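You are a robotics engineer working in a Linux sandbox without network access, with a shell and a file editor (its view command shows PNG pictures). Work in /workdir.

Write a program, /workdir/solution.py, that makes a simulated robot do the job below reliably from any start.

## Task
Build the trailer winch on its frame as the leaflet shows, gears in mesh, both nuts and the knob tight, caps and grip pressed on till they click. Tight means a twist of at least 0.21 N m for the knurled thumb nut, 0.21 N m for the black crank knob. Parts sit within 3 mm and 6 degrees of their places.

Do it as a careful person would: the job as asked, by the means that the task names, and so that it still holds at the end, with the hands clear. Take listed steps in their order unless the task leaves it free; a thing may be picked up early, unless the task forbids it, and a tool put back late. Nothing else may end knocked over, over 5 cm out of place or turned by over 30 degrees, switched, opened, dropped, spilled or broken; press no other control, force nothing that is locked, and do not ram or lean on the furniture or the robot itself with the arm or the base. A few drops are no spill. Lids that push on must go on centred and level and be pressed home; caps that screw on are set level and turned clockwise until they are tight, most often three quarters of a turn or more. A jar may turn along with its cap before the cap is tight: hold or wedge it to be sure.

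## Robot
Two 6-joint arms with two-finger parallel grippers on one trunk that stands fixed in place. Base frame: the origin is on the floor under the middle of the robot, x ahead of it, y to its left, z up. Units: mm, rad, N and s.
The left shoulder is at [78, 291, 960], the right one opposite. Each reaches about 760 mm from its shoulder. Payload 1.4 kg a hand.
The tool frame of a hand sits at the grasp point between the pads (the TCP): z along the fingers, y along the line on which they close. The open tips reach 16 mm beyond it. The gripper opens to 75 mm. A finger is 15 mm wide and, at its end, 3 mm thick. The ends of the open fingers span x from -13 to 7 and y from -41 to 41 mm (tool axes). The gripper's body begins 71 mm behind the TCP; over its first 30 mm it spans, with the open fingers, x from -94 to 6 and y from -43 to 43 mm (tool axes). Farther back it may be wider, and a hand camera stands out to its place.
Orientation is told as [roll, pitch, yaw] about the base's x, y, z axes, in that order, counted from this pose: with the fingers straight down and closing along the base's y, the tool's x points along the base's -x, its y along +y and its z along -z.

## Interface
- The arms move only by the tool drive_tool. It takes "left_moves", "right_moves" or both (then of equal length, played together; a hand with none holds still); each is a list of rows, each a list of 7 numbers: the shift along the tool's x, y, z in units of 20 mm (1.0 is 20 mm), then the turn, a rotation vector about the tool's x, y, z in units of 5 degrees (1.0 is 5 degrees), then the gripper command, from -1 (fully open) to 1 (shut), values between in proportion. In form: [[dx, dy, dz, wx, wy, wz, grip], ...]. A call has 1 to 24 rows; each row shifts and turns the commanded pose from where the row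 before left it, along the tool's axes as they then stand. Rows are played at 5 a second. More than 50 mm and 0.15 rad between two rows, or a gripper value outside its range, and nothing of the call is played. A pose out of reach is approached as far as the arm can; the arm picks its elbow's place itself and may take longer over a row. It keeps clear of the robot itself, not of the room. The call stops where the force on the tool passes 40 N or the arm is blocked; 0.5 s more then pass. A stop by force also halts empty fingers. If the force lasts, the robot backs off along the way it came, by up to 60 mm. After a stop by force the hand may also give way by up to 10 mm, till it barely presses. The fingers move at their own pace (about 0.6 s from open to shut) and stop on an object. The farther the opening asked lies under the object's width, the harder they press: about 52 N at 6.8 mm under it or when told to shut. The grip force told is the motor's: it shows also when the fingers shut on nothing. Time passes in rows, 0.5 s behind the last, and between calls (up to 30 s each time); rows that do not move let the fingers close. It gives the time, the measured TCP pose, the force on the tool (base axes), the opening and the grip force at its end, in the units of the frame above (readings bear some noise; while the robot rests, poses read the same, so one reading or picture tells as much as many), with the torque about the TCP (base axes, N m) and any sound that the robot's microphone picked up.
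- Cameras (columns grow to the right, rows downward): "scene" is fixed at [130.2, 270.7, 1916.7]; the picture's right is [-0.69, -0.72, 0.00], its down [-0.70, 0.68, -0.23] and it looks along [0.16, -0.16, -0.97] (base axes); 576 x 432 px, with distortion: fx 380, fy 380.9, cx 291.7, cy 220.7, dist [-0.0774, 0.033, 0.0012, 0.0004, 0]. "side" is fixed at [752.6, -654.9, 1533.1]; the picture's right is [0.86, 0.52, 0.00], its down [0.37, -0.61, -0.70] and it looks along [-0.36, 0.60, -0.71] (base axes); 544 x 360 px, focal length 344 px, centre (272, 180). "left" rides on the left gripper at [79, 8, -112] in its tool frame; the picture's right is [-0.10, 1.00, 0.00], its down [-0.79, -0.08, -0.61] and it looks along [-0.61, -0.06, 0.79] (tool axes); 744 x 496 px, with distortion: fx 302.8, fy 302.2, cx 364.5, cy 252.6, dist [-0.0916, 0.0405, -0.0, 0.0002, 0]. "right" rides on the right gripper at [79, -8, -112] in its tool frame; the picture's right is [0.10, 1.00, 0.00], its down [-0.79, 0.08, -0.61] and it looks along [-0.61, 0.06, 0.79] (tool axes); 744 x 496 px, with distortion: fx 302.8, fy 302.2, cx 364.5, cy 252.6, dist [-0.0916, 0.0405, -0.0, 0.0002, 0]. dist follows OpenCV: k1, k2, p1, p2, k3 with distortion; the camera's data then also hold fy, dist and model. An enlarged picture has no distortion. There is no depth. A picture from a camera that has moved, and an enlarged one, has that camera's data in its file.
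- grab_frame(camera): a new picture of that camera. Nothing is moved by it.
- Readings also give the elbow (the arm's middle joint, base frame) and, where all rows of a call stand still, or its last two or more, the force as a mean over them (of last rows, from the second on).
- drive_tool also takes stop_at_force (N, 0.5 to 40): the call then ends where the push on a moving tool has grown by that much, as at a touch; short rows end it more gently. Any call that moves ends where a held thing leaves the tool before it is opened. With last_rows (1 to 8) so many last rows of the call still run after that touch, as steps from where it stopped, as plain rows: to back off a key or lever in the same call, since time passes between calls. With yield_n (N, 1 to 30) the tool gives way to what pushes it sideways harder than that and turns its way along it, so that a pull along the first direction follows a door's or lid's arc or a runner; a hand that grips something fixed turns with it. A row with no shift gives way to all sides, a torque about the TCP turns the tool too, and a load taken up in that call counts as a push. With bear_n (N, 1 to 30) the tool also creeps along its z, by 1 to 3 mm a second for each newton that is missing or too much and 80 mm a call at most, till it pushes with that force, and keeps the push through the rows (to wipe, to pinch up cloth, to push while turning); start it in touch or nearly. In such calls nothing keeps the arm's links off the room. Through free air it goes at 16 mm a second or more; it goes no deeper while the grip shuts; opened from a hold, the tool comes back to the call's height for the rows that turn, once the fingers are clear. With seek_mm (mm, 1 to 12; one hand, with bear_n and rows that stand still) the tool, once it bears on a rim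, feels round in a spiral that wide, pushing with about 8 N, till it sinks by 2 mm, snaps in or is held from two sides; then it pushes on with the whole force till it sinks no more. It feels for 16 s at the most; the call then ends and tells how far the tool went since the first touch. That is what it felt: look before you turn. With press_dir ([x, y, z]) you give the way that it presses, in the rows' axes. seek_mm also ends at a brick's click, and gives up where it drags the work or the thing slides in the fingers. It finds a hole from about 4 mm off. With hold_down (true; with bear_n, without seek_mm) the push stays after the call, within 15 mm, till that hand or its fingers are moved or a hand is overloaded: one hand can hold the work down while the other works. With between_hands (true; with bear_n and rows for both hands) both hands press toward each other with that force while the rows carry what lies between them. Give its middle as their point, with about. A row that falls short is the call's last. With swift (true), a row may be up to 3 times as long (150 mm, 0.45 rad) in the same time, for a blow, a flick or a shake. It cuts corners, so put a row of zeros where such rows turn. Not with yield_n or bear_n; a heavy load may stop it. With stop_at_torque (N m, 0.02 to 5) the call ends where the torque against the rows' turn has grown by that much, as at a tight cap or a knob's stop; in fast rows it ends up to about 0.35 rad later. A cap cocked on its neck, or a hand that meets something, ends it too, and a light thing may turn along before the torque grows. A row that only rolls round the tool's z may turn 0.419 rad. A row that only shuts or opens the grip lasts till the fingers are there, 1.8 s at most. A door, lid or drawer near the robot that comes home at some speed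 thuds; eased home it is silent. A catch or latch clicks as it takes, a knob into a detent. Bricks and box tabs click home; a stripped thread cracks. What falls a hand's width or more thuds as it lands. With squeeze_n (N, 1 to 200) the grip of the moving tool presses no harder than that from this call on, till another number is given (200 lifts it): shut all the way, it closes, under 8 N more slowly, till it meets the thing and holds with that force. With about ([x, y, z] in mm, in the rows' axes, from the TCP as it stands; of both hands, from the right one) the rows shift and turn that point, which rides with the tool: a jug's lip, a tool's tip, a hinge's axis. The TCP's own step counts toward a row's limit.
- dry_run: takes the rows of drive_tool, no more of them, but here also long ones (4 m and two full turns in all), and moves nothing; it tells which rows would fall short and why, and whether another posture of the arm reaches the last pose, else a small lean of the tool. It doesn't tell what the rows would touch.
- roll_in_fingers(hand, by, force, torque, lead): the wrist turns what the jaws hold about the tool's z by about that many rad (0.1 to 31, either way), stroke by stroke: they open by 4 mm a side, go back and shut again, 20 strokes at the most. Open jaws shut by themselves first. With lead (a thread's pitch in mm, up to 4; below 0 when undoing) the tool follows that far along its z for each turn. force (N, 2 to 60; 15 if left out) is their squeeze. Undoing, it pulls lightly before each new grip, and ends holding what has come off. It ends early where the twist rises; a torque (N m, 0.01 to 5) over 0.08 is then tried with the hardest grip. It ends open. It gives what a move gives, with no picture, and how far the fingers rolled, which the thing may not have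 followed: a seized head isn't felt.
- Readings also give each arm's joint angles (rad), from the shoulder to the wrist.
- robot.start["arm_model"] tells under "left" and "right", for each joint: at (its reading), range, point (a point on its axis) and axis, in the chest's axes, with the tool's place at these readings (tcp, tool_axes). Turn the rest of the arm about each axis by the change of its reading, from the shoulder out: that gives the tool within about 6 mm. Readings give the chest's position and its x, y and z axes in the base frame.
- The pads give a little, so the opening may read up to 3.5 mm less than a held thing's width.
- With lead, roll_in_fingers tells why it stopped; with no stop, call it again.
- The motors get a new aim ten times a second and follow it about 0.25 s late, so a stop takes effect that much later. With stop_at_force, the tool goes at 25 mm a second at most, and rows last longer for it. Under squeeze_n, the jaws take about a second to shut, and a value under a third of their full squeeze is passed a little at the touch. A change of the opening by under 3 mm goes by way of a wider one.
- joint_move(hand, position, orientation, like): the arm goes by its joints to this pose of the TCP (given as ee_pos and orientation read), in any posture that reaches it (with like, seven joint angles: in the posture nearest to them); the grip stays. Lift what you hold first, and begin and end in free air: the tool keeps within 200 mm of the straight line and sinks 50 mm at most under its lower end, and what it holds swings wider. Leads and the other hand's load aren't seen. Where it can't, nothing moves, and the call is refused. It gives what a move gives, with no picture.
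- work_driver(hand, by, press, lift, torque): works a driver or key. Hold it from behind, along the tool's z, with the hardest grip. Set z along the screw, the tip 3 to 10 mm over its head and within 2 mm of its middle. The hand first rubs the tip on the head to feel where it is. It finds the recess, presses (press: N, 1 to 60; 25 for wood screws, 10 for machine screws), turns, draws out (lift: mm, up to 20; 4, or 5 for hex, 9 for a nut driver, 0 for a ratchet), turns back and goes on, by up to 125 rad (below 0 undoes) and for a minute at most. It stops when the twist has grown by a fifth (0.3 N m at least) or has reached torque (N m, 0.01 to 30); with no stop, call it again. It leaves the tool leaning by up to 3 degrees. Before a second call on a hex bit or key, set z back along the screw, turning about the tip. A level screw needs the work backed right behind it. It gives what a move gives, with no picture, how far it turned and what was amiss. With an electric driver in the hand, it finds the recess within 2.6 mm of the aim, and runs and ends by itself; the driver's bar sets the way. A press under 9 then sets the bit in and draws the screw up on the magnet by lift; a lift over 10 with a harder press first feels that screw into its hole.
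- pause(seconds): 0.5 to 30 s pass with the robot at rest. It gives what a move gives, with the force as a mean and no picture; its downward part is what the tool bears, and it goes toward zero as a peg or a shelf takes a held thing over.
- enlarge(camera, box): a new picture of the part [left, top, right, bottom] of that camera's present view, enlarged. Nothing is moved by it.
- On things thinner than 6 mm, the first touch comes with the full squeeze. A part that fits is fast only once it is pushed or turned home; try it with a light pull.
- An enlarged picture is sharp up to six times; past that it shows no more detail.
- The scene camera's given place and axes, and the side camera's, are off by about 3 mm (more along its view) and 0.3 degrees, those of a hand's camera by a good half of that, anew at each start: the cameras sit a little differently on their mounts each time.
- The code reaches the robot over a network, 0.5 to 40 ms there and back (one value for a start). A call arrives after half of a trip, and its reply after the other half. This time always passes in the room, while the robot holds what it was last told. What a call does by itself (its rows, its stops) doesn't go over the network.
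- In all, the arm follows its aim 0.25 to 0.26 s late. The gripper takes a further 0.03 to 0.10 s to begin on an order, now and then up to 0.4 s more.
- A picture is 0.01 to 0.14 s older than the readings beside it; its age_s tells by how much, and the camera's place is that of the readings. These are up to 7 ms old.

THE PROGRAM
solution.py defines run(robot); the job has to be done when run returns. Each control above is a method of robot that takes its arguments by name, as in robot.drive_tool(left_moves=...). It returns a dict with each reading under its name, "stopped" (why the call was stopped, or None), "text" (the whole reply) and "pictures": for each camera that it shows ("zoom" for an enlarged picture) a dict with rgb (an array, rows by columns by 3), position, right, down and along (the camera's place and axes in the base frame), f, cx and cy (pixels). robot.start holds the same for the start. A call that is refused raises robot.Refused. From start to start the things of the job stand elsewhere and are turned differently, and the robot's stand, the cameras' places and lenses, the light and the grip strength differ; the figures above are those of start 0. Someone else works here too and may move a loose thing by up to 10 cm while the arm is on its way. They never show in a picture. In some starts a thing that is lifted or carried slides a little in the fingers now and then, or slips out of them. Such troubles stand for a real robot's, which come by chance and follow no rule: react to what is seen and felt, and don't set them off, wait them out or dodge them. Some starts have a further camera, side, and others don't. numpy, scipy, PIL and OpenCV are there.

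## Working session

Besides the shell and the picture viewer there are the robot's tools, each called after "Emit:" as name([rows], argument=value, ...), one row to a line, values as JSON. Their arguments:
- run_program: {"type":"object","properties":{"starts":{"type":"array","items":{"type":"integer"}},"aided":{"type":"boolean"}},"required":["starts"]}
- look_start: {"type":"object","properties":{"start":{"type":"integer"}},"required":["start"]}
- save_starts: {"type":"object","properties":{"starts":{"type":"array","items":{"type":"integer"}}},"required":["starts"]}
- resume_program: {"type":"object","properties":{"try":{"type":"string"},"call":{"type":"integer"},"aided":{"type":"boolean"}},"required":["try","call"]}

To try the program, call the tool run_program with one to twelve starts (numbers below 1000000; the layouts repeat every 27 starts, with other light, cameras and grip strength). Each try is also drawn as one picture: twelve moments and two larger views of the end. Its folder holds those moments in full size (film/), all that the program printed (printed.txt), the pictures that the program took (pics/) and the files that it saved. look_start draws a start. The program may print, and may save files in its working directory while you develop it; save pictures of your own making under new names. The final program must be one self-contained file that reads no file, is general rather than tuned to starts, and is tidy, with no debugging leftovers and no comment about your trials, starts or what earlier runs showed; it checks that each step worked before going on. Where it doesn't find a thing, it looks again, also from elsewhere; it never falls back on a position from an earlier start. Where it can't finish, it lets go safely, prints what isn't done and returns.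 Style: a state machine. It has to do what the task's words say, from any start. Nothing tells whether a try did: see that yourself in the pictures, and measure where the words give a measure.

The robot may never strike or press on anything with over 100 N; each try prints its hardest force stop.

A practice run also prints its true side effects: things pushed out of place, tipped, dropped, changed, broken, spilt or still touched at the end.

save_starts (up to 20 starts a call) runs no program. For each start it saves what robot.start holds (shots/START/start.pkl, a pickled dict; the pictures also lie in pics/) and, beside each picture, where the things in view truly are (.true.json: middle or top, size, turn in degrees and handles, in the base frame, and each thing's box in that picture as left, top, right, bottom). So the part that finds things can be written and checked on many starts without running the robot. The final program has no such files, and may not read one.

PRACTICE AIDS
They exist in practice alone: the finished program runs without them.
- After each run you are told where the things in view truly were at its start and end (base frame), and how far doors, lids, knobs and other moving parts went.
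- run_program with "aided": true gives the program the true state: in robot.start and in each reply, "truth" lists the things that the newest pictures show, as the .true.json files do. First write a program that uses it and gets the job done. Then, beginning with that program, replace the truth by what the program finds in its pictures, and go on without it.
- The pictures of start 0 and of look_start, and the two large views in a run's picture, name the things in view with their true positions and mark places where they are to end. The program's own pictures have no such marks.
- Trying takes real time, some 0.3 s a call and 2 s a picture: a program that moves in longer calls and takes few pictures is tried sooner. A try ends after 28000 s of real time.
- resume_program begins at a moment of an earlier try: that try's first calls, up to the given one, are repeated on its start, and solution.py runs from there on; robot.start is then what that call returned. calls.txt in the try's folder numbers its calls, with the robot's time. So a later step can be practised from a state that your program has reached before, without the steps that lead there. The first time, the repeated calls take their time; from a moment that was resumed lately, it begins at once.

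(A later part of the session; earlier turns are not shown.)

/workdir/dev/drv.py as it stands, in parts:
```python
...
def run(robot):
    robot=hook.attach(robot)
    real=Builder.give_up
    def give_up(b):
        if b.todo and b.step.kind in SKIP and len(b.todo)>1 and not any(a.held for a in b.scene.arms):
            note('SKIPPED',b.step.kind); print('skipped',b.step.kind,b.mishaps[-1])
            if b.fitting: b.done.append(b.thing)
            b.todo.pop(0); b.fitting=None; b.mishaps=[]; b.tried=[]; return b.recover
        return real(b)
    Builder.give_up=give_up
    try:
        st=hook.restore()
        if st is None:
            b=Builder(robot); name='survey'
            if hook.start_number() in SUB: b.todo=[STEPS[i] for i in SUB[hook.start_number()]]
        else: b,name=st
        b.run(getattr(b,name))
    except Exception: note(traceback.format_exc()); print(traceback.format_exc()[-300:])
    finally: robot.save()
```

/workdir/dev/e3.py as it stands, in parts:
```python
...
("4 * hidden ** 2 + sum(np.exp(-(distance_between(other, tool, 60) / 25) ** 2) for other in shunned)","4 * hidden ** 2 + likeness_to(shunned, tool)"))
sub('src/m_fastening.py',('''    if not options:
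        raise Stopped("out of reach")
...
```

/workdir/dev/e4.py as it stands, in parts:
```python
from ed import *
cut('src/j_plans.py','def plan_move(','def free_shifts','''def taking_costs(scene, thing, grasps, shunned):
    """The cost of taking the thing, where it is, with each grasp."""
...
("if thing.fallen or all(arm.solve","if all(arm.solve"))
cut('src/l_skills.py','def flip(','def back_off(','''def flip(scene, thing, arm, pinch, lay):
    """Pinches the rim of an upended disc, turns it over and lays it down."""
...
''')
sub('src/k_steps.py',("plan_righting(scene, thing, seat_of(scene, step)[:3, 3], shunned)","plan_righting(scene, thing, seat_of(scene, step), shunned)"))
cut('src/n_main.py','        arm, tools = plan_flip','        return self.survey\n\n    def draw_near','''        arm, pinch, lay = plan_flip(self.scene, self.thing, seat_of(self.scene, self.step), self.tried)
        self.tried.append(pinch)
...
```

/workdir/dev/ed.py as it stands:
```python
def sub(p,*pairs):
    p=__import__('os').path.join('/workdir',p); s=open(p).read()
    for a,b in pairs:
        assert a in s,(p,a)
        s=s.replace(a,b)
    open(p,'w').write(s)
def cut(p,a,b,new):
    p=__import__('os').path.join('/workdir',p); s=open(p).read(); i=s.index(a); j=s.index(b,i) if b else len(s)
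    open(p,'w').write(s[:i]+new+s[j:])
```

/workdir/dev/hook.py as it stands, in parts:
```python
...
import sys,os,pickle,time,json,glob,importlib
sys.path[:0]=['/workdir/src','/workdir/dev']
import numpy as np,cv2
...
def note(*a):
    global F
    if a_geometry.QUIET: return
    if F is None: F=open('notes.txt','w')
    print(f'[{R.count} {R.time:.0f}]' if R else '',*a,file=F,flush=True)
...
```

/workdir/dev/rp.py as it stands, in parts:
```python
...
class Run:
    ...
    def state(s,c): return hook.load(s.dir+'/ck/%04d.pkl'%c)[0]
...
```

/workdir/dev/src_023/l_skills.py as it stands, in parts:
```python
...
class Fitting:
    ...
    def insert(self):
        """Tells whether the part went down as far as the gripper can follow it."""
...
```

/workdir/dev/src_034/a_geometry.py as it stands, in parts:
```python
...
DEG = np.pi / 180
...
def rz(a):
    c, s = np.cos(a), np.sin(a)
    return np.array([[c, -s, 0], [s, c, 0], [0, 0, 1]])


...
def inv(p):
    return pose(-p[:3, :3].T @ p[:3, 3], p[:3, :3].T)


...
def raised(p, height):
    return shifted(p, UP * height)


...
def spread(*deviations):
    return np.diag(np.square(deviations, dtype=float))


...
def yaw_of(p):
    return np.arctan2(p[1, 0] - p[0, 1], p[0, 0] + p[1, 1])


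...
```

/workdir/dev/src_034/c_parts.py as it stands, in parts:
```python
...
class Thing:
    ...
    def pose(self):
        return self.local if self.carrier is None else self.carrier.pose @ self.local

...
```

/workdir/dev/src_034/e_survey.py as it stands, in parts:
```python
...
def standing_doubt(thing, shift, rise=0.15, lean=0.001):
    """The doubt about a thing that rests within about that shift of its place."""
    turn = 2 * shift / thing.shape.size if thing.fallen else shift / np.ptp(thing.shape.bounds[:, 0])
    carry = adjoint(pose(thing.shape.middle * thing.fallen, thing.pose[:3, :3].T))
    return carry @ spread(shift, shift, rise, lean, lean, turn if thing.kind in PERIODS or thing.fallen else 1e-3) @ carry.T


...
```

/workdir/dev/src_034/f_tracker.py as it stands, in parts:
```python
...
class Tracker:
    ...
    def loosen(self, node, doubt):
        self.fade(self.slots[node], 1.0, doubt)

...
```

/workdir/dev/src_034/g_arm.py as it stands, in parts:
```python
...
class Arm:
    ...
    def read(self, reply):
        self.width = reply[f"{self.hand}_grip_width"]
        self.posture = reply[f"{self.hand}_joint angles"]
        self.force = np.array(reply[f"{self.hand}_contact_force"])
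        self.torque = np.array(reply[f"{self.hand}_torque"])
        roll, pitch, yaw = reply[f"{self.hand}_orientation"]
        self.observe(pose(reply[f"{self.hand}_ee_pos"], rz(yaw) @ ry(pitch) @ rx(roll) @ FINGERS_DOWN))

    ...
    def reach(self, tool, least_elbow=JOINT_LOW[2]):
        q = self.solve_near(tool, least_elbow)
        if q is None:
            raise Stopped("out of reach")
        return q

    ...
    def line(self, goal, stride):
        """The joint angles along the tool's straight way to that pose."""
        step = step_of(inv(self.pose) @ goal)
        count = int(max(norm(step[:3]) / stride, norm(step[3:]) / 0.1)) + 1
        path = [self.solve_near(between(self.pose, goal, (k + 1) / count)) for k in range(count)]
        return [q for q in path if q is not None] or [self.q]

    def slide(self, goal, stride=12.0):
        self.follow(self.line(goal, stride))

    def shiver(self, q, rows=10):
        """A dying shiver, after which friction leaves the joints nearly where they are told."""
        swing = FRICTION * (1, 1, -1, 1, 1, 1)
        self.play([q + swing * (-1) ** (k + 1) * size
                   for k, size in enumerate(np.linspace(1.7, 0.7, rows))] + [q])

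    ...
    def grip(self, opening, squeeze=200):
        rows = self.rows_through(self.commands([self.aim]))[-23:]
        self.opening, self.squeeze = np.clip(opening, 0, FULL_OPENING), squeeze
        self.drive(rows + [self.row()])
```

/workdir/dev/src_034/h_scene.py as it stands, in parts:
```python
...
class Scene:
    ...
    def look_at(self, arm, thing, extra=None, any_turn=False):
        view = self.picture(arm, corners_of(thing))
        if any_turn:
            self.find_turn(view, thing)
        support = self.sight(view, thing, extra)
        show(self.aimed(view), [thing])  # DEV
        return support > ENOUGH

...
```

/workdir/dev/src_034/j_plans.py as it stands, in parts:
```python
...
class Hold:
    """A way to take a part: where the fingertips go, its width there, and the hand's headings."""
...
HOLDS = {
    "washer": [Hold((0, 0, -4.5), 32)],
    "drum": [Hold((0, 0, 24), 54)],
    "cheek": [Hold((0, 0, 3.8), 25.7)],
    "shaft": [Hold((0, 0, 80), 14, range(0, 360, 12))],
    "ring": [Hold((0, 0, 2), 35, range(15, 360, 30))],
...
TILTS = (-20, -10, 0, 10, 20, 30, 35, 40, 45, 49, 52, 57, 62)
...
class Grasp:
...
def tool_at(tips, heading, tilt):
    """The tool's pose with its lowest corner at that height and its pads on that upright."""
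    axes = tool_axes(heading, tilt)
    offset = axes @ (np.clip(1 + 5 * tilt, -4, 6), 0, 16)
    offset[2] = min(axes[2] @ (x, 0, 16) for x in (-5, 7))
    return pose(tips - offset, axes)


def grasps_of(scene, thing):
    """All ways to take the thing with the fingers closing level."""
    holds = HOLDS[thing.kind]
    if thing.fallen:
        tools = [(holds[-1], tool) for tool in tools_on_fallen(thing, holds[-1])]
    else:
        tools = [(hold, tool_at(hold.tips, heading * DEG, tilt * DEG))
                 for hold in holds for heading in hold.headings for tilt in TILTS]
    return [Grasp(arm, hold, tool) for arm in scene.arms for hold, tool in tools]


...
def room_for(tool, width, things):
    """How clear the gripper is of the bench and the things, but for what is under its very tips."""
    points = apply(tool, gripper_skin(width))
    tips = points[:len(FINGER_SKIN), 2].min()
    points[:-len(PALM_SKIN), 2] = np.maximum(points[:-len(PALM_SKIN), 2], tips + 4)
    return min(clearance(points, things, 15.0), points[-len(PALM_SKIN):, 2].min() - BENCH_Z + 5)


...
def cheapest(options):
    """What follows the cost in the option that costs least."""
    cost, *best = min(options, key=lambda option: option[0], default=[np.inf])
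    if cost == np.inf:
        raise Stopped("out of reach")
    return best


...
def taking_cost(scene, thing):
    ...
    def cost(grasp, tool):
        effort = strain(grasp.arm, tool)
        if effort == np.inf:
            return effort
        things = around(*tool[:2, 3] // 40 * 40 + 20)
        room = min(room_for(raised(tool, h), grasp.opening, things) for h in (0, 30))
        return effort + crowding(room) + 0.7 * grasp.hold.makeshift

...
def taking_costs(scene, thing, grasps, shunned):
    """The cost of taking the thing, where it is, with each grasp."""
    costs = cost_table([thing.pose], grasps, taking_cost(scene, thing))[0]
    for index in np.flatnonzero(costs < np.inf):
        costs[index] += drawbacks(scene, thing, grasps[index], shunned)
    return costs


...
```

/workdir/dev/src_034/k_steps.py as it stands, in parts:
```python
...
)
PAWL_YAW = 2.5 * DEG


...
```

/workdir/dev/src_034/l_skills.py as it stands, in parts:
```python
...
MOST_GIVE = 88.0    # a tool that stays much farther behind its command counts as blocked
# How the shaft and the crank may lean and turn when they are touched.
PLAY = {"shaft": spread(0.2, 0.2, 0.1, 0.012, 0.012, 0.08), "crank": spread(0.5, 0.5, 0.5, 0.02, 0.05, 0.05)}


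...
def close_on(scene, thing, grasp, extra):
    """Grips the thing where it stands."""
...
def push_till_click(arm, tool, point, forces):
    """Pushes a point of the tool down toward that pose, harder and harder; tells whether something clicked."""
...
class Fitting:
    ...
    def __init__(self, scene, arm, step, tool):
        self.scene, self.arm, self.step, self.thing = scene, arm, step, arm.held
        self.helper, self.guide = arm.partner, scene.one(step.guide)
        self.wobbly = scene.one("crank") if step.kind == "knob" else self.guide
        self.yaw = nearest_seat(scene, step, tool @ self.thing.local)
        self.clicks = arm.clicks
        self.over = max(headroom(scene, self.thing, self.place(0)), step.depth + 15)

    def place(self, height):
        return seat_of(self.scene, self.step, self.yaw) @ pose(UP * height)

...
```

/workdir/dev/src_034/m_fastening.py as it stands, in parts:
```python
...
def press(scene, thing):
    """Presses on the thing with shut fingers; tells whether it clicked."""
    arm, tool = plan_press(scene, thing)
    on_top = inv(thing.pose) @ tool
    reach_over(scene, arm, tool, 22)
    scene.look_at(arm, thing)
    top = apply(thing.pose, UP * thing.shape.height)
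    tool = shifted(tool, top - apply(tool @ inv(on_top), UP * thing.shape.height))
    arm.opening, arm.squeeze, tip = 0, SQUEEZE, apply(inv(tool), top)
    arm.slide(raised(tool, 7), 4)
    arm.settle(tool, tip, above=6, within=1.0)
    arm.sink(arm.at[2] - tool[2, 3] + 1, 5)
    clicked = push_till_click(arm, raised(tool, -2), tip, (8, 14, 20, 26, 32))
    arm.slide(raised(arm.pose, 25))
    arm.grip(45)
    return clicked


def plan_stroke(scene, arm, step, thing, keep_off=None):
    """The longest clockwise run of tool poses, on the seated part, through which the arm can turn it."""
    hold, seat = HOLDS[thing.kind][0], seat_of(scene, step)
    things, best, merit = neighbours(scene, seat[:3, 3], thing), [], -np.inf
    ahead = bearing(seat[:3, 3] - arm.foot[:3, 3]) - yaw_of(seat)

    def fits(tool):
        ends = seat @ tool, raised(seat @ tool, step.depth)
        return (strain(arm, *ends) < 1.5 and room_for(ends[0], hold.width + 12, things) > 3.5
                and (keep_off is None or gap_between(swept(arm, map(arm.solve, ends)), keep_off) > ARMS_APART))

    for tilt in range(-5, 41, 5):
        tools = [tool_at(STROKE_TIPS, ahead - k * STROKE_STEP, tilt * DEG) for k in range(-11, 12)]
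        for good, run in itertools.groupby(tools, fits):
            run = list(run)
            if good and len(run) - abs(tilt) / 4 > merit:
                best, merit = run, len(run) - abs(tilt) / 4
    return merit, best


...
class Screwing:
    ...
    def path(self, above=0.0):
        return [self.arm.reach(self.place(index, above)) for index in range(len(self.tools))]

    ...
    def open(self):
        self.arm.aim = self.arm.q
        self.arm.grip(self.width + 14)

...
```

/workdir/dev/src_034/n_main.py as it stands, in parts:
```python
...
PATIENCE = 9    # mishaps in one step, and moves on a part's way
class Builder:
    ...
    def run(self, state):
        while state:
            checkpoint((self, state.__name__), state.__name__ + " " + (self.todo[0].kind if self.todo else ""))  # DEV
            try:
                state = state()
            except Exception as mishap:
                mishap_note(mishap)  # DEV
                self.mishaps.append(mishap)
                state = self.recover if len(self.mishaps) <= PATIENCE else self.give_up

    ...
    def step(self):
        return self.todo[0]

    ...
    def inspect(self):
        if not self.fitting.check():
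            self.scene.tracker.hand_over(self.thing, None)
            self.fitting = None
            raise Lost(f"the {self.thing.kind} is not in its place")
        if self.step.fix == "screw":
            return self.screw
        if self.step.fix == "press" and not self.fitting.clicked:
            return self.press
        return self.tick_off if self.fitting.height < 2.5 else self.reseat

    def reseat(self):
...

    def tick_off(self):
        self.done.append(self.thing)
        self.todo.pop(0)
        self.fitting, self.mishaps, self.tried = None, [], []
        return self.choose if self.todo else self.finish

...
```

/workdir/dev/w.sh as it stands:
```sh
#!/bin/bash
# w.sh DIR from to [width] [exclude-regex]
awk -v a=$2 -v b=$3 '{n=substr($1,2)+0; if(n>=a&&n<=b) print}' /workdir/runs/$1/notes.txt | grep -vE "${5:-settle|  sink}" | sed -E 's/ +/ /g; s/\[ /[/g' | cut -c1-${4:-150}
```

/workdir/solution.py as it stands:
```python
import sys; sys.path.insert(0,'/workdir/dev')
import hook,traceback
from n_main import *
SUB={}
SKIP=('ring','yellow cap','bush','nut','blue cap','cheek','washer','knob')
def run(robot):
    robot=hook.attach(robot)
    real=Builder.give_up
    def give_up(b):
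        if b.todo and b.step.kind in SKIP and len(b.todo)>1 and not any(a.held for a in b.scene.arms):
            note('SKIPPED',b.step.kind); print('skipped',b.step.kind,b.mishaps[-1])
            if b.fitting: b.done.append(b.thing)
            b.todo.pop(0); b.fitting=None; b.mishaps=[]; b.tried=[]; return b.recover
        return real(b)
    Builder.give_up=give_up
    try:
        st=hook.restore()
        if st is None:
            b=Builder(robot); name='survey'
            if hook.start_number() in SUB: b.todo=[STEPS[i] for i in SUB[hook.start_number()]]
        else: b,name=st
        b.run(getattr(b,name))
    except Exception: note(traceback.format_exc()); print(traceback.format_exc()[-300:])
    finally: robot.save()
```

```bash
cd /workdir; python3 - <<'E'
import sys; sys.path.insert(0,'dev')
from ed import *
sub('src/k_steps.py',('''PAWL_YAW = 2.5 * DEG
''','''PAWL_YAW = 1.5 * DEG    # its tip just clears the ring's teeth


@dataclass(frozen=True)
class Lever:
    """A part that swings on its pin, and has to end in a given turn on the frame."""
    kind: str
    yaw: float
    slack: float
    hold: Hold


# The levers, under the part by which each is swung.
LEVERS = {"pawl": Lever("pawl", PAWL_YAW, 3.3 * DEG, Hold((0, 0, 3), 18, range(15, 31, 5))),
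          "grip": Lever("crank", 0.0, 1.5 * DEG, HOLDS["grip"][0])}
'''))
sub('src/j_plans.py',('''        tools = [(hold, tool_at(hold.tips, heading * DEG, tilt * DEG))
                 for hold in holds for heading in hold.headings for tilt in TILTS]
''','''        tools = [(hold, tool) for hold in holds for tool in tools_for(hold)]
'''),('''def grasps_of(scene, thing):
''','''def tools_for(hold):
    return [tool_at(hold.tips, heading * DEG, tilt * DEG) for heading in hold.headings for tilt in TILTS]


def grasps_of(scene, thing):
'''))
sub('src/m_fastening.py',('''    arm.slide(raised(tool, 7), 4)
''','''    clicks = arm.clicks
    arm.slide(raised(tool, 7), 4)
'''),('''    clicked = push_till_click(arm''','''    clicked = arm.clicks > clicks or push_till_click(arm'''),
('''def plan_stroke(''','''def askew(scene, arm, lever):
    """Looks how far the lever is turned from its place."""
    thing = scene.one(lever.kind)
    scene.tracker.loosen(thing, spread(0, 0, 0, 0, 0, 0.02))
    scene.look_at(arm, thing, PLAY[lever.kind])
    return yaw_of(inv(scene.one("frame").pose) @ thing.pose) - lever.yaw


def swing(scene, lever, handle, angle):
    """Grips the handle and turns the lever by that angle; gives the arm that did it."""
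    grasps = [Grasp(arm, lever.hold, tool) for arm in scene.arms for tool in tools_for(lever.hold)]
    grasp, = cheapest(zip(taking_costs(scene, handle, grasps, ()), grasps))
    arm, thing = grasp.arm, scene.one(lever.kind)
    close_on(scene, handle, grasp, standing_doubt(handle, 1))
    thing.local = thing.local @ pose(axes=rz(angle))
    arm.slide(handle.pose @ grasp.tool, 4)
    arm.shiver(arm.reach(handle.pose @ grasp.tool), 6)
    arm.aim = arm.q
    arm.grip(grasp.opening)
    arm.slide(raised(arm.pose, 45))
    return arm


def plan_stroke('''))
sub('src/l_skills.py',('''# How the shaft and the crank may lean and turn when they are touched.
PLAY = {"shaft": spread(0.2, 0.2, 0.1, 0.012, 0.012, 0.08), "crank": spread(0.5, 0.5, 0.5, 0.02, 0.05, 0.05)}
''','''# How built-in parts may lean and turn when they are touched.
PLAY = {"shaft": spread(0.2, 0.2, 0.1, 0.012, 0.012, 0.08), "crank": spread(0.5, 0.5, 0.5, 0.02, 0.05, 0.05),
        "pawl": spread(0.3, 0.3, 0.3, 0.02, 0.02, 0.08)}
'''))
sub('src/n_main.py',('''        return self.tick_off if self.fitting.height < 2.5 else self.reseat
''','''        if self.fitting.height >= 2.5:
            return self.reseat
        return self.straighten if self.step.kind in LEVERS else self.tick_off
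'''),('''    def tick_off(self):
''','''    def straighten(self):
        """Brings the pawl, or the crank by its grip, in line with the frame."""
        scene, arm, lever = self.scene, self.arm, LEVERS[self.step.kind]
        angle = askew(scene, arm, lever)
        for _ in range(min(PATIENCE - len(self.mishaps), 3)):
            if abs(angle) > lever.slack:
                arm = swing(scene, lever, self.thing, -angle)
                angle = askew(scene, arm, lever)
        print(f"The {lever.kind} stands {abs(angle + lever.yaw) / DEG:.0f} degrees off the frame's line.")
        note("ASKEW", lever.kind, (angle + lever.yaw) / DEG)
        return self.tick_off

    def tick_off(self):
        print(f"The {self.step.kind} is in place.")
'''),('''                self.mishaps.append(mishap)
''','''                print(f"Setback: {mishap}.")
                self.mishaps.append(mishap)
'''))
E
cat dev/hook.py; cp dev/drv.py dev/drv5.py; python3 - <<'E'
import sys; sys.path.insert(0,'/workdir/dev')
from ed import *
sub('dev/drv5.py',("        else: b,name=st\n","        else:\n            b,name=st; name='straighten'; b.todo=b.todo[:2]\n"))
E
cp dev/drv5.py solution.py; grep -h "tick_off pawl" runs/034_start219/notes.txt
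```

```text
"""Development harness: call log, notes with sim time, overlays."""
import sys,os,pickle,time,json,glob,importlib
sys.path[:0]=['/workdir/src','/workdir/dev']
import numpy as np,cv2
np.set_printoptions(precision=2,suppress=True,linewidth=200)
class Log:
    def __init__(s,robot): s.r=robot; s.log=[]; s.start=robot.start; s.Refused=robot.Refused; s.time=robot.start['time_s']; s.truth=robot.start.get('truth'); s.count=0
    def __getattr__(s,n):
        if n.startswith('__'): raise AttributeError(n)
        def f(**k):
            if s.time>CAP: raise TimeoutError('sim cap')
            r=getattr(s.r,n)(**k); s.count+=1; s.log.append((n,k,{a:b for a,b in r.items() if a!='pictures'})); s.time=r.get('time_s',s.time)
            if r.get('truth'): s.truth=r['truth']
            odd=[l for l in r['text'].split('\n') if n not in('enlarge','grab_frame') and l and not l.startswith(('left_','right_','time_s','chest','left joints allow','right joints allow'))]
            odd=[l for l in odd if 'stops so far' not in l and 'every row is in reach' not in l]
            if odd: note('  REPLY',*odd)
            return r
        return f
    def save(s): pickle.dump(s.log,open('log.pkl','wb'))
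R=None; F=None; CAP=3600
def note(*a):
    global F
    if a_geometry.QUIET: return
    if F is None: F=open('notes.txt','w')
    print(f'[{R.count} {R.time:.0f}]' if R else '',*a,file=F,flush=True)
import a_geometry; a_geometry.note=note
def attach(robot):
    global R; R=Log(robot); return R
def show(view,things,tag=''):
    from util import draw
    os.makedirs('ov',exist_ok=True)
    if R and R.truth and len(things)<6:
        for t in things:
            G=[g for g in R.truth if NAMES.get(t.kind,'#') in g['name']]
            if G:
                o={'pawl':-13,'crank':56}.get(t.kind,0); c=a_geometry.apply(t.pose,(o,0,t.shape.height/2)); g=min(G,key=lambda g:np.linalg.norm(c-g['centre']))
                from c_parts import PERIODS
                note('     TRUTH',t.kind,'err',c-g['centre'],'yaw %.1f'%(np.degrees(a_geometry.wrap(a_geometry.yaw_of(t.pose)-np.radians(g['yaw']),PERIODS[t.kind])) if t.kind in PERIODS else 0),g['centre'],g['foot_top_z'],'lean %.1f'%np.degrees(a_geometry.lean_of(t.pose)))
    with open('obs.pkl','ab') as f: pickle.dump((R.count,view.camera,[(t.kind,t.pose,type(t.carrier).__name__) for t in things],[(t.kind,t.pose) for t in getattr(view,'screens',()) if t not in things]),f)
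    cv2.imwrite(f'ov/{R.count if R else 0:04d}_{things[0].kind.replace(" ","")}{tag}.jpg',draw(view,things,getattr(view,'screens',())),[1,90])
a_geometry.show=show
class P(pickle.Pickler):
    def persistent_id(s,o): return 'robot' if isinstance(o,Log) else None
class U(pickle.Unpickler):
    def persistent_load(s,i): return R
def last_reading():
    for n,k,r in reversed(R.log):
        if 'left_ee_pos' in r: return r
    return R.start
def checkpoint(obj,label=''):
    os.makedirs('ck',exist_ok=True); r=last_reading(); name=f'ck/{R.count:04d}'
    with open(name+'.pkl','wb') as f: P(f).dump(obj)
    json.dump([R.count,R.time,r['left_ee_pos']+r['right_ee_pos']],open(name+'.json','w')); note('CHECKPOINT',label); R.save()
def start_number(): return int(os.getcwd().split('start')[-1].split('_')[0])
def restore():
    if R.start['time_s']<1: return None
    best=[]
    for f in glob.glob(f'/workdir/runs/*_start{start_number()}/ck/*.json')+glob.glob(f'/workdir/runs/*_start{start_number()}_*/ck/*.json'):
        c,t,p=json.load(open(f)); best.append((round(abs(t-R.start['time_s'])+np.abs(np.array(p)-(R.start['left_ee_pos']+R.start['right_ee_pos'])).sum(),1),f,c))
    d,f,R.count=min(best); note('RESTORED',f,d)
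    return U(open(f[:-4]+'pkl','rb')).load()
def load(f): return U(open(f,'rb')).load()
a_geometry.checkpoint=checkpoint
NAMES={'washer':'washer','drum':'strap drum','cheek':'cheek','shaft':'pinion','ring':'ratchet','pawl':'red pawl','tube':'tube','plate':'side plate','bush':'bush','crank':'winch crank','nut':'thumb nut','knob':'knob','yellow cap':'yellow'}
[336 523] CHECKPOINT tick_off pawl
```

Emit:
resume_program(try="034_start219", call=336, aided=true)

```text
start 219: the program ran to its end; ended at 688 s after 114 calls; force stops 0; side effects: none; picture: runs/035_start219/film.png
truly, at the start (base frame, mm): nylon thrust washer middle [324.0, 256.0, 760.0], turned -79.0 degrees; nylon thrust washer middle [335.0, 201.0, 760.0], turned -79.0 degrees; geared strap drum middle [601.0, 155.0, 765.0], turned -7.0 degrees; drum cheek middle [620.0, 336.0, 746.0], turned 115.0 degrees; pinion shaft middle [524.0, -190.0, 809.0], turned -121.0 degrees; ratchet ring middle [326.0, 85.0, 745.0], turned -18.0 degrees; red pawl middle [418.0, -336.0, 745.0], turned 147.0 degrees; spacer tube middle [373.0, -7.0, 775.0], turned 81.0 degrees; spacer tube middle [366.0, -311.0, 775.0], turned 1.0 degrees; upper side plate middle [422.0, 372.0, 756.0], turned -92.0 degrees; bronze bush middle [349.0, 470.0, 746.0], turned -128.0 degrees; winch crank middle [404.0, -188.0, 765.0], turned 97.0 degrees; knurled thumb nut middle [602.0, -154.0, 747.0], turned 162.0 degrees; knurled thumb nut middle [572.0, -279.0, 747.0], turned 117.0 degrees; black crank knob middle [512.0, -323.0, 748.0], turned -123.0 degrees; yellow pawl cap middle [461.0, -187.0, 746.0], turned -99.0 degrees
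truly, at the end (base frame, mm): nylon thrust washer middle [470.0, 90.0, 831.0], turned -35.0 degrees; nylon thrust washer middle [470.0, 90.0, 765.0], turned -110.0 degrees; geared strap drum middle [470.0, 90.0, 792.0], turned 15.0 degrees; drum cheek middle [470.0, 90.0, 824.0], turned 73.0 degrees; pinion shaft middle [470.0, 28.0, 813.0], turned -150.0 degrees; ratchet ring middle [470.0, 28.0, 780.0], turned -30.0 degrees; red pawl middle [449.0, 1.0, 780.0], turned -84.0 degrees; spacer tube middle [470.0, 165.0, 799.0], turned 110.0 degrees; spacer tube middle [366.0, -311.0, 775.0], turned 1.0 degrees; upper side plate middle [422.0, 372.0, 756.0], turned -92.0 degrees; bronze bush middle [349.0, 470.0, 746.0], turned -128.0 degrees; winch crank middle [404.0, -188.0, 765.0], turned 97.0 degrees; knurled thumb nut middle [602.0, -154.0, 747.0], turned 162.0 degrees; knurled thumb nut middle [572.0, -279.0, 747.0], turned 117.0 degrees; black crank knob middle [512.0, -323.0, 748.0], turned -123.0 degrees; yellow pawl cap middle [450.0, -12.0, 791.0], turned -111.0 degrees
Setback: 'yellow cap'.
The yellow cap is in place.
The tube is in place.
The winch is built.
```

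Emit:
resume_program(try="034_start218", call=1301, aided=true)

```text
start 218: the program ran to its end; ended at 2297 s after 5 calls; force stops 0; side effects: none; picture: runs/036_start218/film.png
truly, at the start (base frame, mm): nylon thrust washer middle [319.0, 336.0, 760.0], turned -114.0 degrees; nylon thrust washer middle [297.0, 285.0, 760.0], turned -114.0 degrees; geared strap drum middle [299.0, 80.0, 765.0], turned -43.0 degrees; drum cheek middle [602.0, 244.0, 746.0], turned 99.0 degrees; pinion shaft middle [488.0, -184.0, 809.0], turned -80.0 degrees; ratchet ring middle [269.0, 429.0, 745.0], turned 118.0 degrees; red pawl middle [576.0, -211.0, 745.0], turned -48.0 degrees; spacer tube middle [429.0, -391.0, 775.0], turned -121.0 degrees; spacer tube middle [615.0, -331.0, 775.0], turned 117.0 degrees; upper side plate middle [417.0, 343.0, 756.0], turned -103.0 degrees; bronze bush middle [361.0, 545.0, 746.0], turned 120.0 degrees; winch crank middle [376.0, -228.0, 765.0], turned -68.0 degrees; knurled thumb nut middle [529.0, -78.0, 747.0], turned -178.0 degrees; knurled thumb nut middle [441.0, -340.0, 747.0], turned -167.0 degrees; black crank knob middle [546.0, -370.0, 748.0], turned 76.0 degrees; yellow pawl cap middle [573.0, -481.0, 746.0], turned -137.0 degrees
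truly, at the end (base frame, mm): nylon thrust washer middle [420.0, 40.0, 831.0], turned 160.0 degrees; nylon thrust washer middle [420.0, 40.0, 765.0], turned -117.0 degrees; geared strap drum middle [420.0, 40.0, 792.0], turned 44.0 degrees; drum cheek middle [420.0, 40.0, 824.0], turned 70.0 degrees; pinion shaft middle [420.0, -24.0, 813.0], turned 16.0 degrees; ratchet ring middle [420.0, -23.0, 780.0], turned 72.0 degrees; red pawl middle [399.0, -49.0, 780.0], turned -87.0 degrees; spacer tube middle [420.0, -95.0, 799.0], turned -104.0 degrees; spacer tube middle [420.0, 115.0, 799.0], turned 167.0 degrees; upper side plate middle [420.0, 9.0, 836.0], turned -90.0 degrees; bronze bush middle [420.0, -24.0, 841.0], turned 22.0 degrees; winch crank middle [413.0, -82.0, 882.0], turned -97.0 degrees; knurled thumb nut middle [420.0, 115.0, 845.0], turned 126.0 degrees; knurled thumb nut middle [420.0, -95.0, 845.0], turned -174.0 degrees; black crank knob middle [420.0, -25.0, 876.0], turned 34.0 degrees; yellow pawl cap middle [400.0, -62.0, 791.0], turned 148.0 degrees
Setback: list index out of range.
The winch is built.
```

```bash
cd /workdir; python3 - <<'E'
import sys; sys.path.insert(0,'/workdir/dev')
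from ed import *
sub('dev/drv5.py',("b.todo=b.todo[:2]\n","b.thing=b.done.pop(); b.todo=[s for s in STEPS if s.kind==b.thing.kind]\n"))
E
cp dev/drv5.py solution.py
```

```text
(no output)
```

Emit:
resume_program(try="034_start218", call=1301, aided=true)

```text
start 218: the program ran to its end; ended at 2315 s after 20 calls; force stops 0; side effects: none; picture: runs/037_start218/film.png
truly, at the start (base frame, mm): nylon thrust washer middle [319.0, 336.0, 760.0], turned -114.0 degrees; nylon thrust washer middle [297.0, 285.0, 760.0], turned -114.0 degrees; geared strap drum middle [299.0, 80.0, 765.0], turned -43.0 degrees; drum cheek middle [602.0, 244.0, 746.0], turned 99.0 degrees; pinion shaft middle [488.0, -184.0, 809.0], turned -80.0 degrees; ratchet ring middle [269.0, 429.0, 745.0], turned 118.0 degrees; red pawl middle [576.0, -211.0, 745.0], turned -48.0 degrees; spacer tube middle [429.0, -391.0, 775.0], turned -121.0 degrees; spacer tube middle [615.0, -331.0, 775.0], turned 117.0 degrees; upper side plate middle [417.0, 343.0, 756.0], turned -103.0 degrees; bronze bush middle [361.0, 545.0, 746.0], turned 120.0 degrees; winch crank middle [376.0, -228.0, 765.0], turned -68.0 degrees; knurled thumb nut middle [529.0, -78.0, 747.0], turned -178.0 degrees; knurled thumb nut middle [441.0, -340.0, 747.0], turned -167.0 degrees; black crank knob middle [546.0, -370.0, 748.0], turned 76.0 degrees; yellow pawl cap middle [573.0, -481.0, 746.0], turned -137.0 degrees
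truly, at the end (base frame, mm): geared strap drum middle [420.0, 40.0, 792.0], turned 44.0 degrees; drum cheek middle [420.0, 40.0, 824.0], turned 70.0 degrees; pinion shaft middle [420.0, -24.0, 813.0], turned 23.0 degrees; ratchet ring middle [420.0, -23.0, 780.0], turned 79.0 degrees; red pawl middle [399.0, -49.0, 780.0], turned -87.0 degrees; spacer tube middle [420.0, -95.0, 799.0], turned -104.0 degrees; spacer tube middle [420.0, 115.0, 799.0], turned 167.0 degrees; upper side plate middle [420.0, 9.0, 836.0], turned -90.0 degrees; bronze bush middle [420.0, -24.0, 841.0], turned 22.0 degrees; winch crank middle [420.0, -82.0, 882.0], turned -90.0 degrees; knurled thumb nut middle [420.0, 115.0, 845.0], turned 126.0 degrees; knurled thumb nut middle [420.0, -95.0, 845.0], turned -174.0 degrees; black crank knob middle [420.0, -25.0, 876.0], turned 40.0 degrees; yellow pawl cap middle [400.0, -62.0, 791.0], turned 148.0 degrees; blue axle cap middle [420.0, 40.0, 845.0], turned -157.0 degrees; crank grip middle [420.0, -140.0, 900.0], turned 56.0 degrees
The crank stands 0 degrees off the frame's line.
The grip is in place.
The winch is built.
```

Emit:
resume_program(try="034_start219", call=336, aided=true)

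```text
start 219: the program ran to its end; ended at 604 s after 57 calls; force stops 0; side effects: none; picture: runs/038_start219/film.png
truly, at the start (base frame, mm): nylon thrust washer middle [324.0, 256.0, 760.0], turned -79.0 degrees; nylon thrust washer middle [335.0, 201.0, 760.0], turned -79.0 degrees; geared strap drum middle [601.0, 155.0, 765.0], turned -7.0 degrees; drum cheek middle [620.0, 336.0, 746.0], turned 115.0 degrees; pinion shaft middle [524.0, -190.0, 809.0], turned -121.0 degrees; ratchet ring middle [326.0, 85.0, 745.0], turned -18.0 degrees; red pawl middle [418.0, -336.0, 745.0], turned 147.0 degrees; spacer tube middle [373.0, -7.0, 775.0], turned 81.0 degrees; spacer tube middle [366.0, -311.0, 775.0], turned 1.0 degrees; upper side plate middle [422.0, 372.0, 756.0], turned -92.0 degrees; bronze bush middle [349.0, 470.0, 746.0], turned -128.0 degrees; winch crank middle [404.0, -188.0, 765.0], turned 97.0 degrees; knurled thumb nut middle [602.0, -154.0, 747.0], turned 162.0 degrees; knurled thumb nut middle [572.0, -279.0, 747.0], turned 117.0 degrees; black crank knob middle [512.0, -323.0, 748.0], turned -123.0 degrees; yellow pawl cap middle [461.0, -187.0, 746.0], turned -99.0 degrees
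truly, at the end (base frame, mm): nylon thrust washer middle [470.0, 90.0, 831.0], turned -35.0 degrees; geared strap drum middle [470.0, 90.0, 792.0], turned 15.0 degrees; drum cheek middle [470.0, 90.0, 824.0], turned 73.0 degrees; pinion shaft middle [470.0, 28.0, 813.0], turned -150.0 degrees; ratchet ring middle [470.0, 28.0, 780.0], turned -30.0 degrees; red pawl middle [449.0, 1.0, 780.0], turned -83.0 degrees; spacer tube middle [373.0, -7.0, 775.0], turned 81.0 degrees; spacer tube middle [366.0, -311.0, 775.0], turned 1.0 degrees; upper side plate middle [422.0, 372.0, 756.0], turned -92.0 degrees; bronze bush middle [349.0, 470.0, 746.0], turned -128.0 degrees; winch crank middle [404.0, -188.0, 765.0], turned 97.0 degrees; knurled thumb nut middle [602.0, -154.0, 747.0], turned 162.0 degrees; knurled thumb nut middle [572.0, -279.0, 747.0], turned 117.0 degrees; black crank knob middle [512.0, -323.0, 748.0], turned -123.0 degrees; yellow pawl cap middle [461.0, -187.0, 746.0], turned -99.0 degrees; blue axle cap middle [640.0, -234.0, 747.0], turned -23.0 degrees
The pawl stands 6 degrees off the frame's line.
The pawl is in place.
The winch is built.
```

```bash
cd /workdir; bash dev/w.sh 038_start219 336 375 150 "sink|route|wide"; cd dev; python3 - <<'E'
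from rp import *
r=Run('038_start219')
for i,(n,k,x) in enumerate(r.L[:24]):
    g=[g for g in x.get('truth') or [] if g['name']=='red pawl']
    if 'left_ee_pos' in x:
        h='left' if 'left_moves' in k else 'right'
        print(i+337,n,h,len(k.get(h+'_moves',[])),np.degrees(x[h+'_orientation']).round(1),x[h+'_ee_pos'],x[h+'_grip_width'],x[h+'_contact_force'],g and g[0]['yaw'])
E
```

```text
[336 523] RESTORED /workdir/runs/035_start219/ck/0336.json 0.6
[336 523] CHECKPOINT straighten pawl
[337 523] fit ['pawl'] 231 sup 0.47 odd 6.1 [0.29 -0.04 -0.01 -0.67 0.35 -1.28] 
[337 523] TRUTH pawl err [-4.34 -5.07 -0.25] yaw 1.9 [449.0, 1.0, 780.0] [773.0, 786.0] lean 2.3
[337 523] make way left 2 of 27
[343 534] fit ['pawl'] 236 sup 0.54 odd 10.6 [3.16 -1.35 -0.1 -0.05 -0.37 1.29] 
[343 534] TRUTH pawl err [-4.17 -4.75 -0.28] yaw 1.0 [449.0, 1.0, 780.0] [773.0, 786.0] lean 2.5
[346 537] fit ['pawl'] 225 sup 0.51 odd 4.0 [0.93 -0.21 -0.24 -0.18 -0.18 0.5 ] 
[346 537] TRUTH pawl err [-4.1 -4.69 -0.27] yaw 0.8 [449.0, 1.0, 780.0] [773.0, 786.0] lean 2.5
[346 537] settle [-0.9 -9.3 8.4 -2.9 0.8 -3.8] miss 1.3 dz 2.4 [0. 2. -1. 4. 2. 1.]
[348 539] take err [-1.3 -2.54 1.48]
[349 541] width 16.5 of 18 [-1.63 0.29 1.93]
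[355 548] fit ['pawl'] 241 sup 0.54 odd 38.4 [0.24 0.45 0.27 0.24 2.34 -6.69] 
[355 548] TRUTH pawl err [-2.77 -4.71 -0.21] yaw -1.2 [448.0, 1.0, 780.0] [774.0, 786.0] lean 2.5
[359 553] fit ['pawl'] 236 sup 0.48 odd 32.4 [0.24 -1.57 1.13 1.61 -1.03 -2.02] 
[359 553] TRUTH pawl err [-2.97 -4.53 -0.21] yaw -0.3 [448.0, 1.0, 780.0] [774.0, 786.0] lean 2.3
[362 556] fit ['pawl'] 235 sup 0.44 odd 38.1 [0.67 1.45 2.42 0.92 0.09 -0.44] 
[362 556] fit ['pawl'] 229 sup 0.48 odd 0.7 [0.01 0.12 0.18 0.23 -0.25 -0.27] 
[362 556] TRUTH pawl err [-1.95 -5.78 -0.21] yaw -0.0 [448.0, 1.0, 780.0] [774.0, 786.0] lean 2.2
[362 556] settle [2.2 -2.2 4.8 10.8 -4.8 8.1] miss 3.2 dz -0.5 [0. 2. -1. 4. 2. 1.]
[363 559] settle [0.2 3.2 -0.2 4.2 -1.6 -1.4] miss 1.0 dz -1.6 [0. 3. -1. 5. 1. 0.]
[365 561] take err [-0.23 -0.48 1.59]
[366 563] width 16.5 of 18 [0.07 0.68 0.89]
[372 569] fit ['pawl'] 227 sup 0.49 odd 35.3 [-0.07 -1.84 1.45 1.78 -0.17 -4.92] 
[372 569] TRUTH pawl err [-2.93 -5.41 -0.27] yaw -0.5 [449.0, 1.0, 780.0] [774.0, 785.0] lean 2.2
[375 573] fit ['pawl'] 229 sup 0.47 odd 5.6 [0.91 -0.04 0.04 0.44 -0.34 -0.42] 
[375 573] TRUTH pawl err [-2.89 -5.41 -0.27] yaw -0.3 [449.0, 1.0, 780.0] [774.0, 785.0] lean 2.1
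338 drive_tool left 3 [ -3.6 -47.7 -86.1] [468.2, 168.9, 924.0] 74.7 [1.8, 0.5, 0.4] -84.0
339 drive_tool right 24 [ -6.5  -3.1 -63.7] [444.9, -26.6, 868.6] 36.3 [-3.9, -2.4, 0.7] -84.0
340 drive_tool right 3 [ -5.8  -3.  -63.8] [449.4, -23.3, 822.6] 36.3 [0.0, -0.7, 0.4] -84.0
341 pause right 0 [ -5.9  -3.  -63.8] [449.3, -23.3, 822.6] 36.3 [-2.1, -0.8, -0.2] -84.0
342 pause right 0 [ -5.9  -3.  -63.8] [449.3, -23.3, 822.5] 36.3 [-1.5, -0.9, 0.4] -84.0
344 drive_tool right 4 [ -5.   -3.1 -64.9] [455.3, -19.0, 797.8] 36.3 [-2.3, -2.1, -0.4] -84.0
345 pause right 0 [ -5.   -3.1 -64.9] [455.4, -18.9, 797.9] 36.3 [-2.4, -1.5, -0.3] -84.0
347 drive_tool right 2 [ -5.6  -3.2 -65. ] [453.5, -21.7, 793.8] 36.3 [1.5, 0.7, 1.9] -84.0
348 drive_tool right 2 [ -6.2  -3.2 -65. ] [452.5, -22.0, 789.8] 36.3 [-0.8, -0.4, 1.1] -84.0
349 drive_tool right 2 [ -5.4  -3.1 -64.4] [455.2, -21.3, 789.1] 16.5 [2.1, 0.9, 0.6] -83.0
350 drive_tool right 3 [ -5.   -3.3 -65.6] [453.7, -20.3, 788.7] 17.1 [4.4, 0.1, -1.2] -85.0
351 drive_tool right 7 [ -4.7  -3.2 -65.5] [454.1, -21.1, 788.8] 17.6 [5.4, 1.8, -0.3] -85.0
352 drive_tool right 2 [ -4.4  -3.1 -64.7] [455.1, -21.2, 788.2] 36.3 [2.6, 1.1, 0.3] -83.0
353 drive_tool right 5 [ -4.6  -3.1 -64.6] [455.5, -21.4, 831.1] 36.3 [-0.1, 0.5, -0.4] -83.0
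354 pause right 0 [ -4.6  -3.1 -64.6] [455.7, -21.3, 831.1] 36.3 [1.4, 0.8, -0.6] -83.0
356 joint_move right 0 [ -4.6  -3.1 -64.6] [455.9, -21.3, 831.2] 36.3 [-0.1, 0.4, -0.7] -83.0
357 drive_tool right 12 [ -5.5   6.8 -67.1] [454.7, -19.7, 820.3] 36.3 [-0.7, -1.4, 1.1] -83.0
358 pause right 0 [ -5.5   6.8 -67.1] [454.7, -19.6, 820.2] 36.3 [-0.8, -1.2, -0.1] -83.0
360 drive_tool right 3 [ -6.    7.2 -66.3] [454.7, -21.5, 796.4] 36.3 [-1.1, -0.1, 0.7] -83.0
```

```bash
cd /workdir/dev; python3 - <<'E'
from rp import *
r=Run('038_start219')
for i,(n,k,x) in enumerate(r.L):
    g=[g for g in x.get('truth') or [] if g['name']=='red pawl']
    if 'right_moves' in k and x['right_grip_width']<20:
        h='right'; M=np.array(k['right_moves']).sum(0)
        print(i+337,(M[:3]*20).round(1),(M[3:6]*5).round(1),np.degrees(x[h+'_orientation']).round(1),x[h+'_grip_width'],x[h+'_contact_force'],x[h+'_torque'],g and g[0]['yaw'])
E
ls ../runs/038_start219/ov | head -20; python3 - <<'E'
import cv2,numpy as np
I=[cv2.resize(cv2.imread(f'/workdir/runs/038_start219/ov/{n}_pawl.jpg'),(600,400)) for n in ('0346','0355')]
cv2.imwrite('/workdir/view/l001.png',np.hstack(I))
E
```

```text
349 [-0.9  0.4 -6.5] [-0.7  0.1  0.1] [ -5.4  -3.1 -64.4] 16.5 [2.1, 0.9, 0.6] [-0.01, 0.48, 0.34] -83.0
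350 [ 3.6  3.1 -4.7] [-1.   0.   6.9] [ -5.   -3.3 -65.6] 17.1 [4.4, 0.1, -1.2] [-0.25, 1.09, 1.2] -85.0
351 [-2.2 -1.7  2.3] [ 0.7 -0.1 -0.1] [ -4.7  -3.2 -65.5] 17.6 [5.4, 1.8, -0.3] [-0.22, 1.31, 1.31] -85.0
366 [ 1.2  2.5 -6.4] [-0.9  0.1 -0.1] [ -5.8   7.6 -65.5] 16.5 [-0.8, -0.4, -0.5] [0.04, 0.31, 0.25] -83.0
367 [ 0.6  1.3 -4.2] [-1.7  0.1  4.9] [ -4.3   7.6 -66. ] 17.0 [7.7, 3.0, -0.2] [-0.1, 0.77, 1.12] -84.0
368 [ 0.1 -2.5  2.1] [ 0.7 -0.1 -0.3] [ -4.    7.6 -65.9] 17.0 [2.7, -1.6, -2.4] [0.01, 0.8, 1.06] -84.0
383 [ 1.4  1.  -9.1] [-1.2  0.1 -0.1] [ -5.4   7.8 -65.5] 16.6 [-1.7, -1.3, 0.6] [-0.06, 0.25, 0.31] -84.0
384 [ 0.6  1.8 -3.4] [-1.4  0.   5.5] [ -4.2   7.8 -66.2] 17.2 [7.2, 0.4, 0.5] [-0.16, 0.74, 1.14] -85.0
385 [ 0.  -2.3  2. ] [ 0.7 -0.1 -0.3] [ -4.4   7.7 -66.2] 17.2 [6.0, 0.9, -0.3] [-0.17, 0.82, 1.14] -85.0
0337_pawl.jpg
0343_pawl.jpg
0346_pawl.jpg
0355_pawl.jpg
0359_pawl.jpg
0362_pawl.jpg
0372_pawl.jpg
0375_pawl.jpg
0378_pawl.jpg
0389_pawl.jpg
```

View /workdir/view/l001.png

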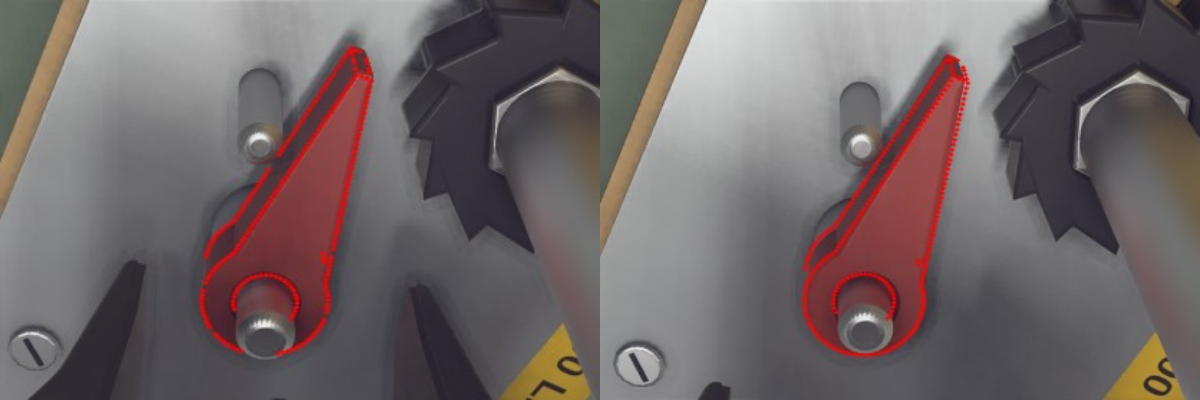

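```bash
cd /workdir; python3 - <<'E'
import sys; sys.path.insert(0,'dev')
from ed import *
sub('src/k_steps.py',('Hold((0, 0, 3), 18, range(15, 31, 5))','HOLDS["pawl"][1]'))
sub('src/j_plans.py',('''        room = min(room_for(raised(tool, h), grasp.opening, things) for h in (0, 30))
''','''        room = min(room_for(raised(tool, height), width, things)
                   for height, width in ((30, grasp.opening), (0, grasp.opening), (0, grasp.hold.width)))
'''))
E
cd dev; cat > v12.py <<'E'
import sys
from rp import *
import re,time
for n in sys.argv[1:]:
    r=Run(f'034_start{n}'); N=open(r.dir+'/notes.txt').read(); row=[]
    for c,k,old in re.findall(r'\[(\d+) \d+\] +plan ([a-z ]+) take (\S+)',N):
        try: b=r.state(int(c))
        except Exception: continue
        t0=time.time(); C=taking_costs(b.scene,b.thing,grasps_of(b.scene,b.thing),b.tried); row.append('%s %s>%.1f'%(k[:4],old,C.min()))
    print(n,*row)
E
python3 v12.py 217 222 242 & python3 v12.py 218 228 239; wait
```

```text
217 wash 0.1>0.7 drum 0.0>0.0 chee 0.0>0.0 wash 0.1>0.7 shaf 0.0>0.0 ring 0.0>0.0 pawl 0.1>0.1 pawl 0.0>0.0 yell 0.0>0.0 tube 0.0>0.0 tube 0.0>0.0 plat 0.1>0.1 bush 0.0>0.0 nut 0.0>0.0 nut 0.0>0.0 blue 0.0>0.0 blue 0.0>0.0 cran 0.0>0.0 knob 0.0>0.0 grip 0.1>0.1
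222 wash 0.1>0.7 drum 0.0>0.0 drum 0.0>0.0 chee 0.0>0.0 wash 0.1>0.6 shaf 0.0>0.0 ring 0.0>0.0 pawl 0.0>0.0 pawl 0.0>0.0 yell 0.0>0.0 tube 0.0>0.0 tube 0.0>0.0 plat 0.0>0.0 bush 0.0>0.0 nut 0.1>0.1 nut 0.0>0.0 blue 0.0>0.0 cran 0.0>0.0 knob 0.0>0.0 grip 0.0>0.0
242 wash 0.1>0.7 drum 0.0>0.0 chee 0.0>0.0 chee 0.2>0.2 wash 0.1>0.6 shaf 0.0>0.0 ring 0.0>0.0 pawl 0.1>0.1 yell 0.8>0.8 tube 0.0>0.0 tube 0.0>0.0 plat 0.0>0.0 bush 0.0>0.0 nut 0.0>0.0 nut 0.0>0.0 blue 0.0>0.0 cran 0.0>0.0 cran 0.0>0.0 knob 0.0>0.0 grip 0.0>0.0
218 wash 0.1>0.6 drum 0.0>0.0 drum 0.0>0.0 drum 0.0>0.0 chee 0.0>0.0 wash 0.1>0.6 shaf 0.0>0.0 ring 0.0>0.0 ring 0.0>0.0 pawl 0.0>0.0 yell 0.0>0.0 tube 0.0>0.0 tube 0.0>0.0 plat 0.0>0.0 bush 0.0>0.0 nut 0.0>0.0 nut 0.0>0.0 blue 0.0>0.0 cran 0.0>0.0 knob 0.0>0.0 grip 0.0>0.0
228 wash 0.1>0.7 drum 0.0>0.0 chee 0.1>0.1 wash 0.1>0.7 shaf 0.0>0.0 ring inf>inf ring 0.1>0.1 pawl 0.0>0.0 yell 0.0>0.0 tube 0.0>0.0 tube 0.0>0.0 plat 0.0>0.0 bush 0.0>0.0 nut 6.8>7.8 nut 0.5>0.5 nut 0.0>0.0 blue 0.0>0.0 cran 1.5>1.5 cran 0.0>0.0 knob 0.0>0.0 knob 0.0>0.0 grip 0.0>0.0
239 wash 0.1>0.7 drum 0.0>0.0 drum 0.0>0.0 chee 0.0>0.0 wash 0.1>0.7 shaf 0.0>0.0 ring 6.4>6.4 pawl inf>inf pawl 0.0>0.0 yell 0.0>0.0 tube 0.0>0.0 tube 0.0>0.0 plat 0.1>0.1 bush 0.0>0.0 nut 0.0>0.0 nut 0.0>0.0 blue 0.0>0.0 cran 0.7>0.7 cran 0.0>0.0 knob 0.0>0.0 grip 0.0>0.0
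```

Emit:
resume_program(try="034_start219", call=336, aided=true)

```text
start 219: the program ran to its end; ended at 657 s after 91 calls; force stops 0; side effects: none; picture: runs/039_start219/film.png
truly, at the start (base frame, mm): nylon thrust washer middle [324.0, 256.0, 760.0], turned -79.0 degrees; nylon thrust washer middle [335.0, 201.0, 760.0], turned -79.0 degrees; geared strap drum middle [601.0, 155.0, 765.0], turned -7.0 degrees; drum cheek middle [620.0, 336.0, 746.0], turned 115.0 degrees; pinion shaft middle [524.0, -190.0, 809.0], turned -121.0 degrees; ratchet ring middle [326.0, 85.0, 745.0], turned -18.0 degrees; red pawl middle [418.0, -336.0, 745.0], turned 147.0 degrees; spacer tube middle [373.0, -7.0, 775.0], turned 81.0 degrees; spacer tube middle [366.0, -311.0, 775.0], turned 1.0 degrees; upper side plate middle [422.0, 372.0, 756.0], turned -92.0 degrees; bronze bush middle [349.0, 470.0, 746.0], turned -128.0 degrees; winch crank middle [404.0, -188.0, 765.0], turned 97.0 degrees; knurled thumb nut middle [602.0, -154.0, 747.0], turned 162.0 degrees; knurled thumb nut middle [572.0, -279.0, 747.0], turned 117.0 degrees; black crank knob middle [512.0, -323.0, 748.0], turned -123.0 degrees; yellow pawl cap middle [461.0, -187.0, 746.0], turned -99.0 degrees
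truly, at the end (base frame, mm): nylon thrust washer middle [470.0, 90.0, 831.0], turned -35.0 degrees; geared strap drum middle [470.0, 90.0, 792.0], turned 15.0 degrees; drum cheek middle [470.0, 90.0, 824.0], turned 73.0 degrees; pinion shaft middle [470.0, 27.0, 813.0], turned -151.0 degrees; ratchet ring middle [470.0, 27.0, 780.0], turned -30.0 degrees; red pawl middle [449.0, 1.0, 780.0], turned -84.0 degrees; spacer tube middle [373.0, -7.0, 775.0], turned 81.0 degrees; spacer tube middle [366.0, -311.0, 775.0], turned 1.0 degrees; upper side plate middle [422.0, 372.0, 756.0], turned -92.0 degrees; bronze bush middle [349.0, 470.0, 746.0], turned -128.0 degrees; winch crank middle [404.0, -188.0, 765.0], turned 97.0 degrees; knurled thumb nut middle [602.0, -154.0, 747.0], turned 162.0 degrees; knurled thumb nut middle [572.0, -279.0, 747.0], turned 117.0 degrees; black crank knob middle [512.0, -323.0, 748.0], turned -123.0 degrees; yellow pawl cap middle [461.0, -187.0, 746.0], turned -99.0 degrees; blue axle cap middle [640.0, -234.0, 747.0], turned -23.0 degrees
Setback: 'ring'.
The ring is in place.
The winch is built.
```

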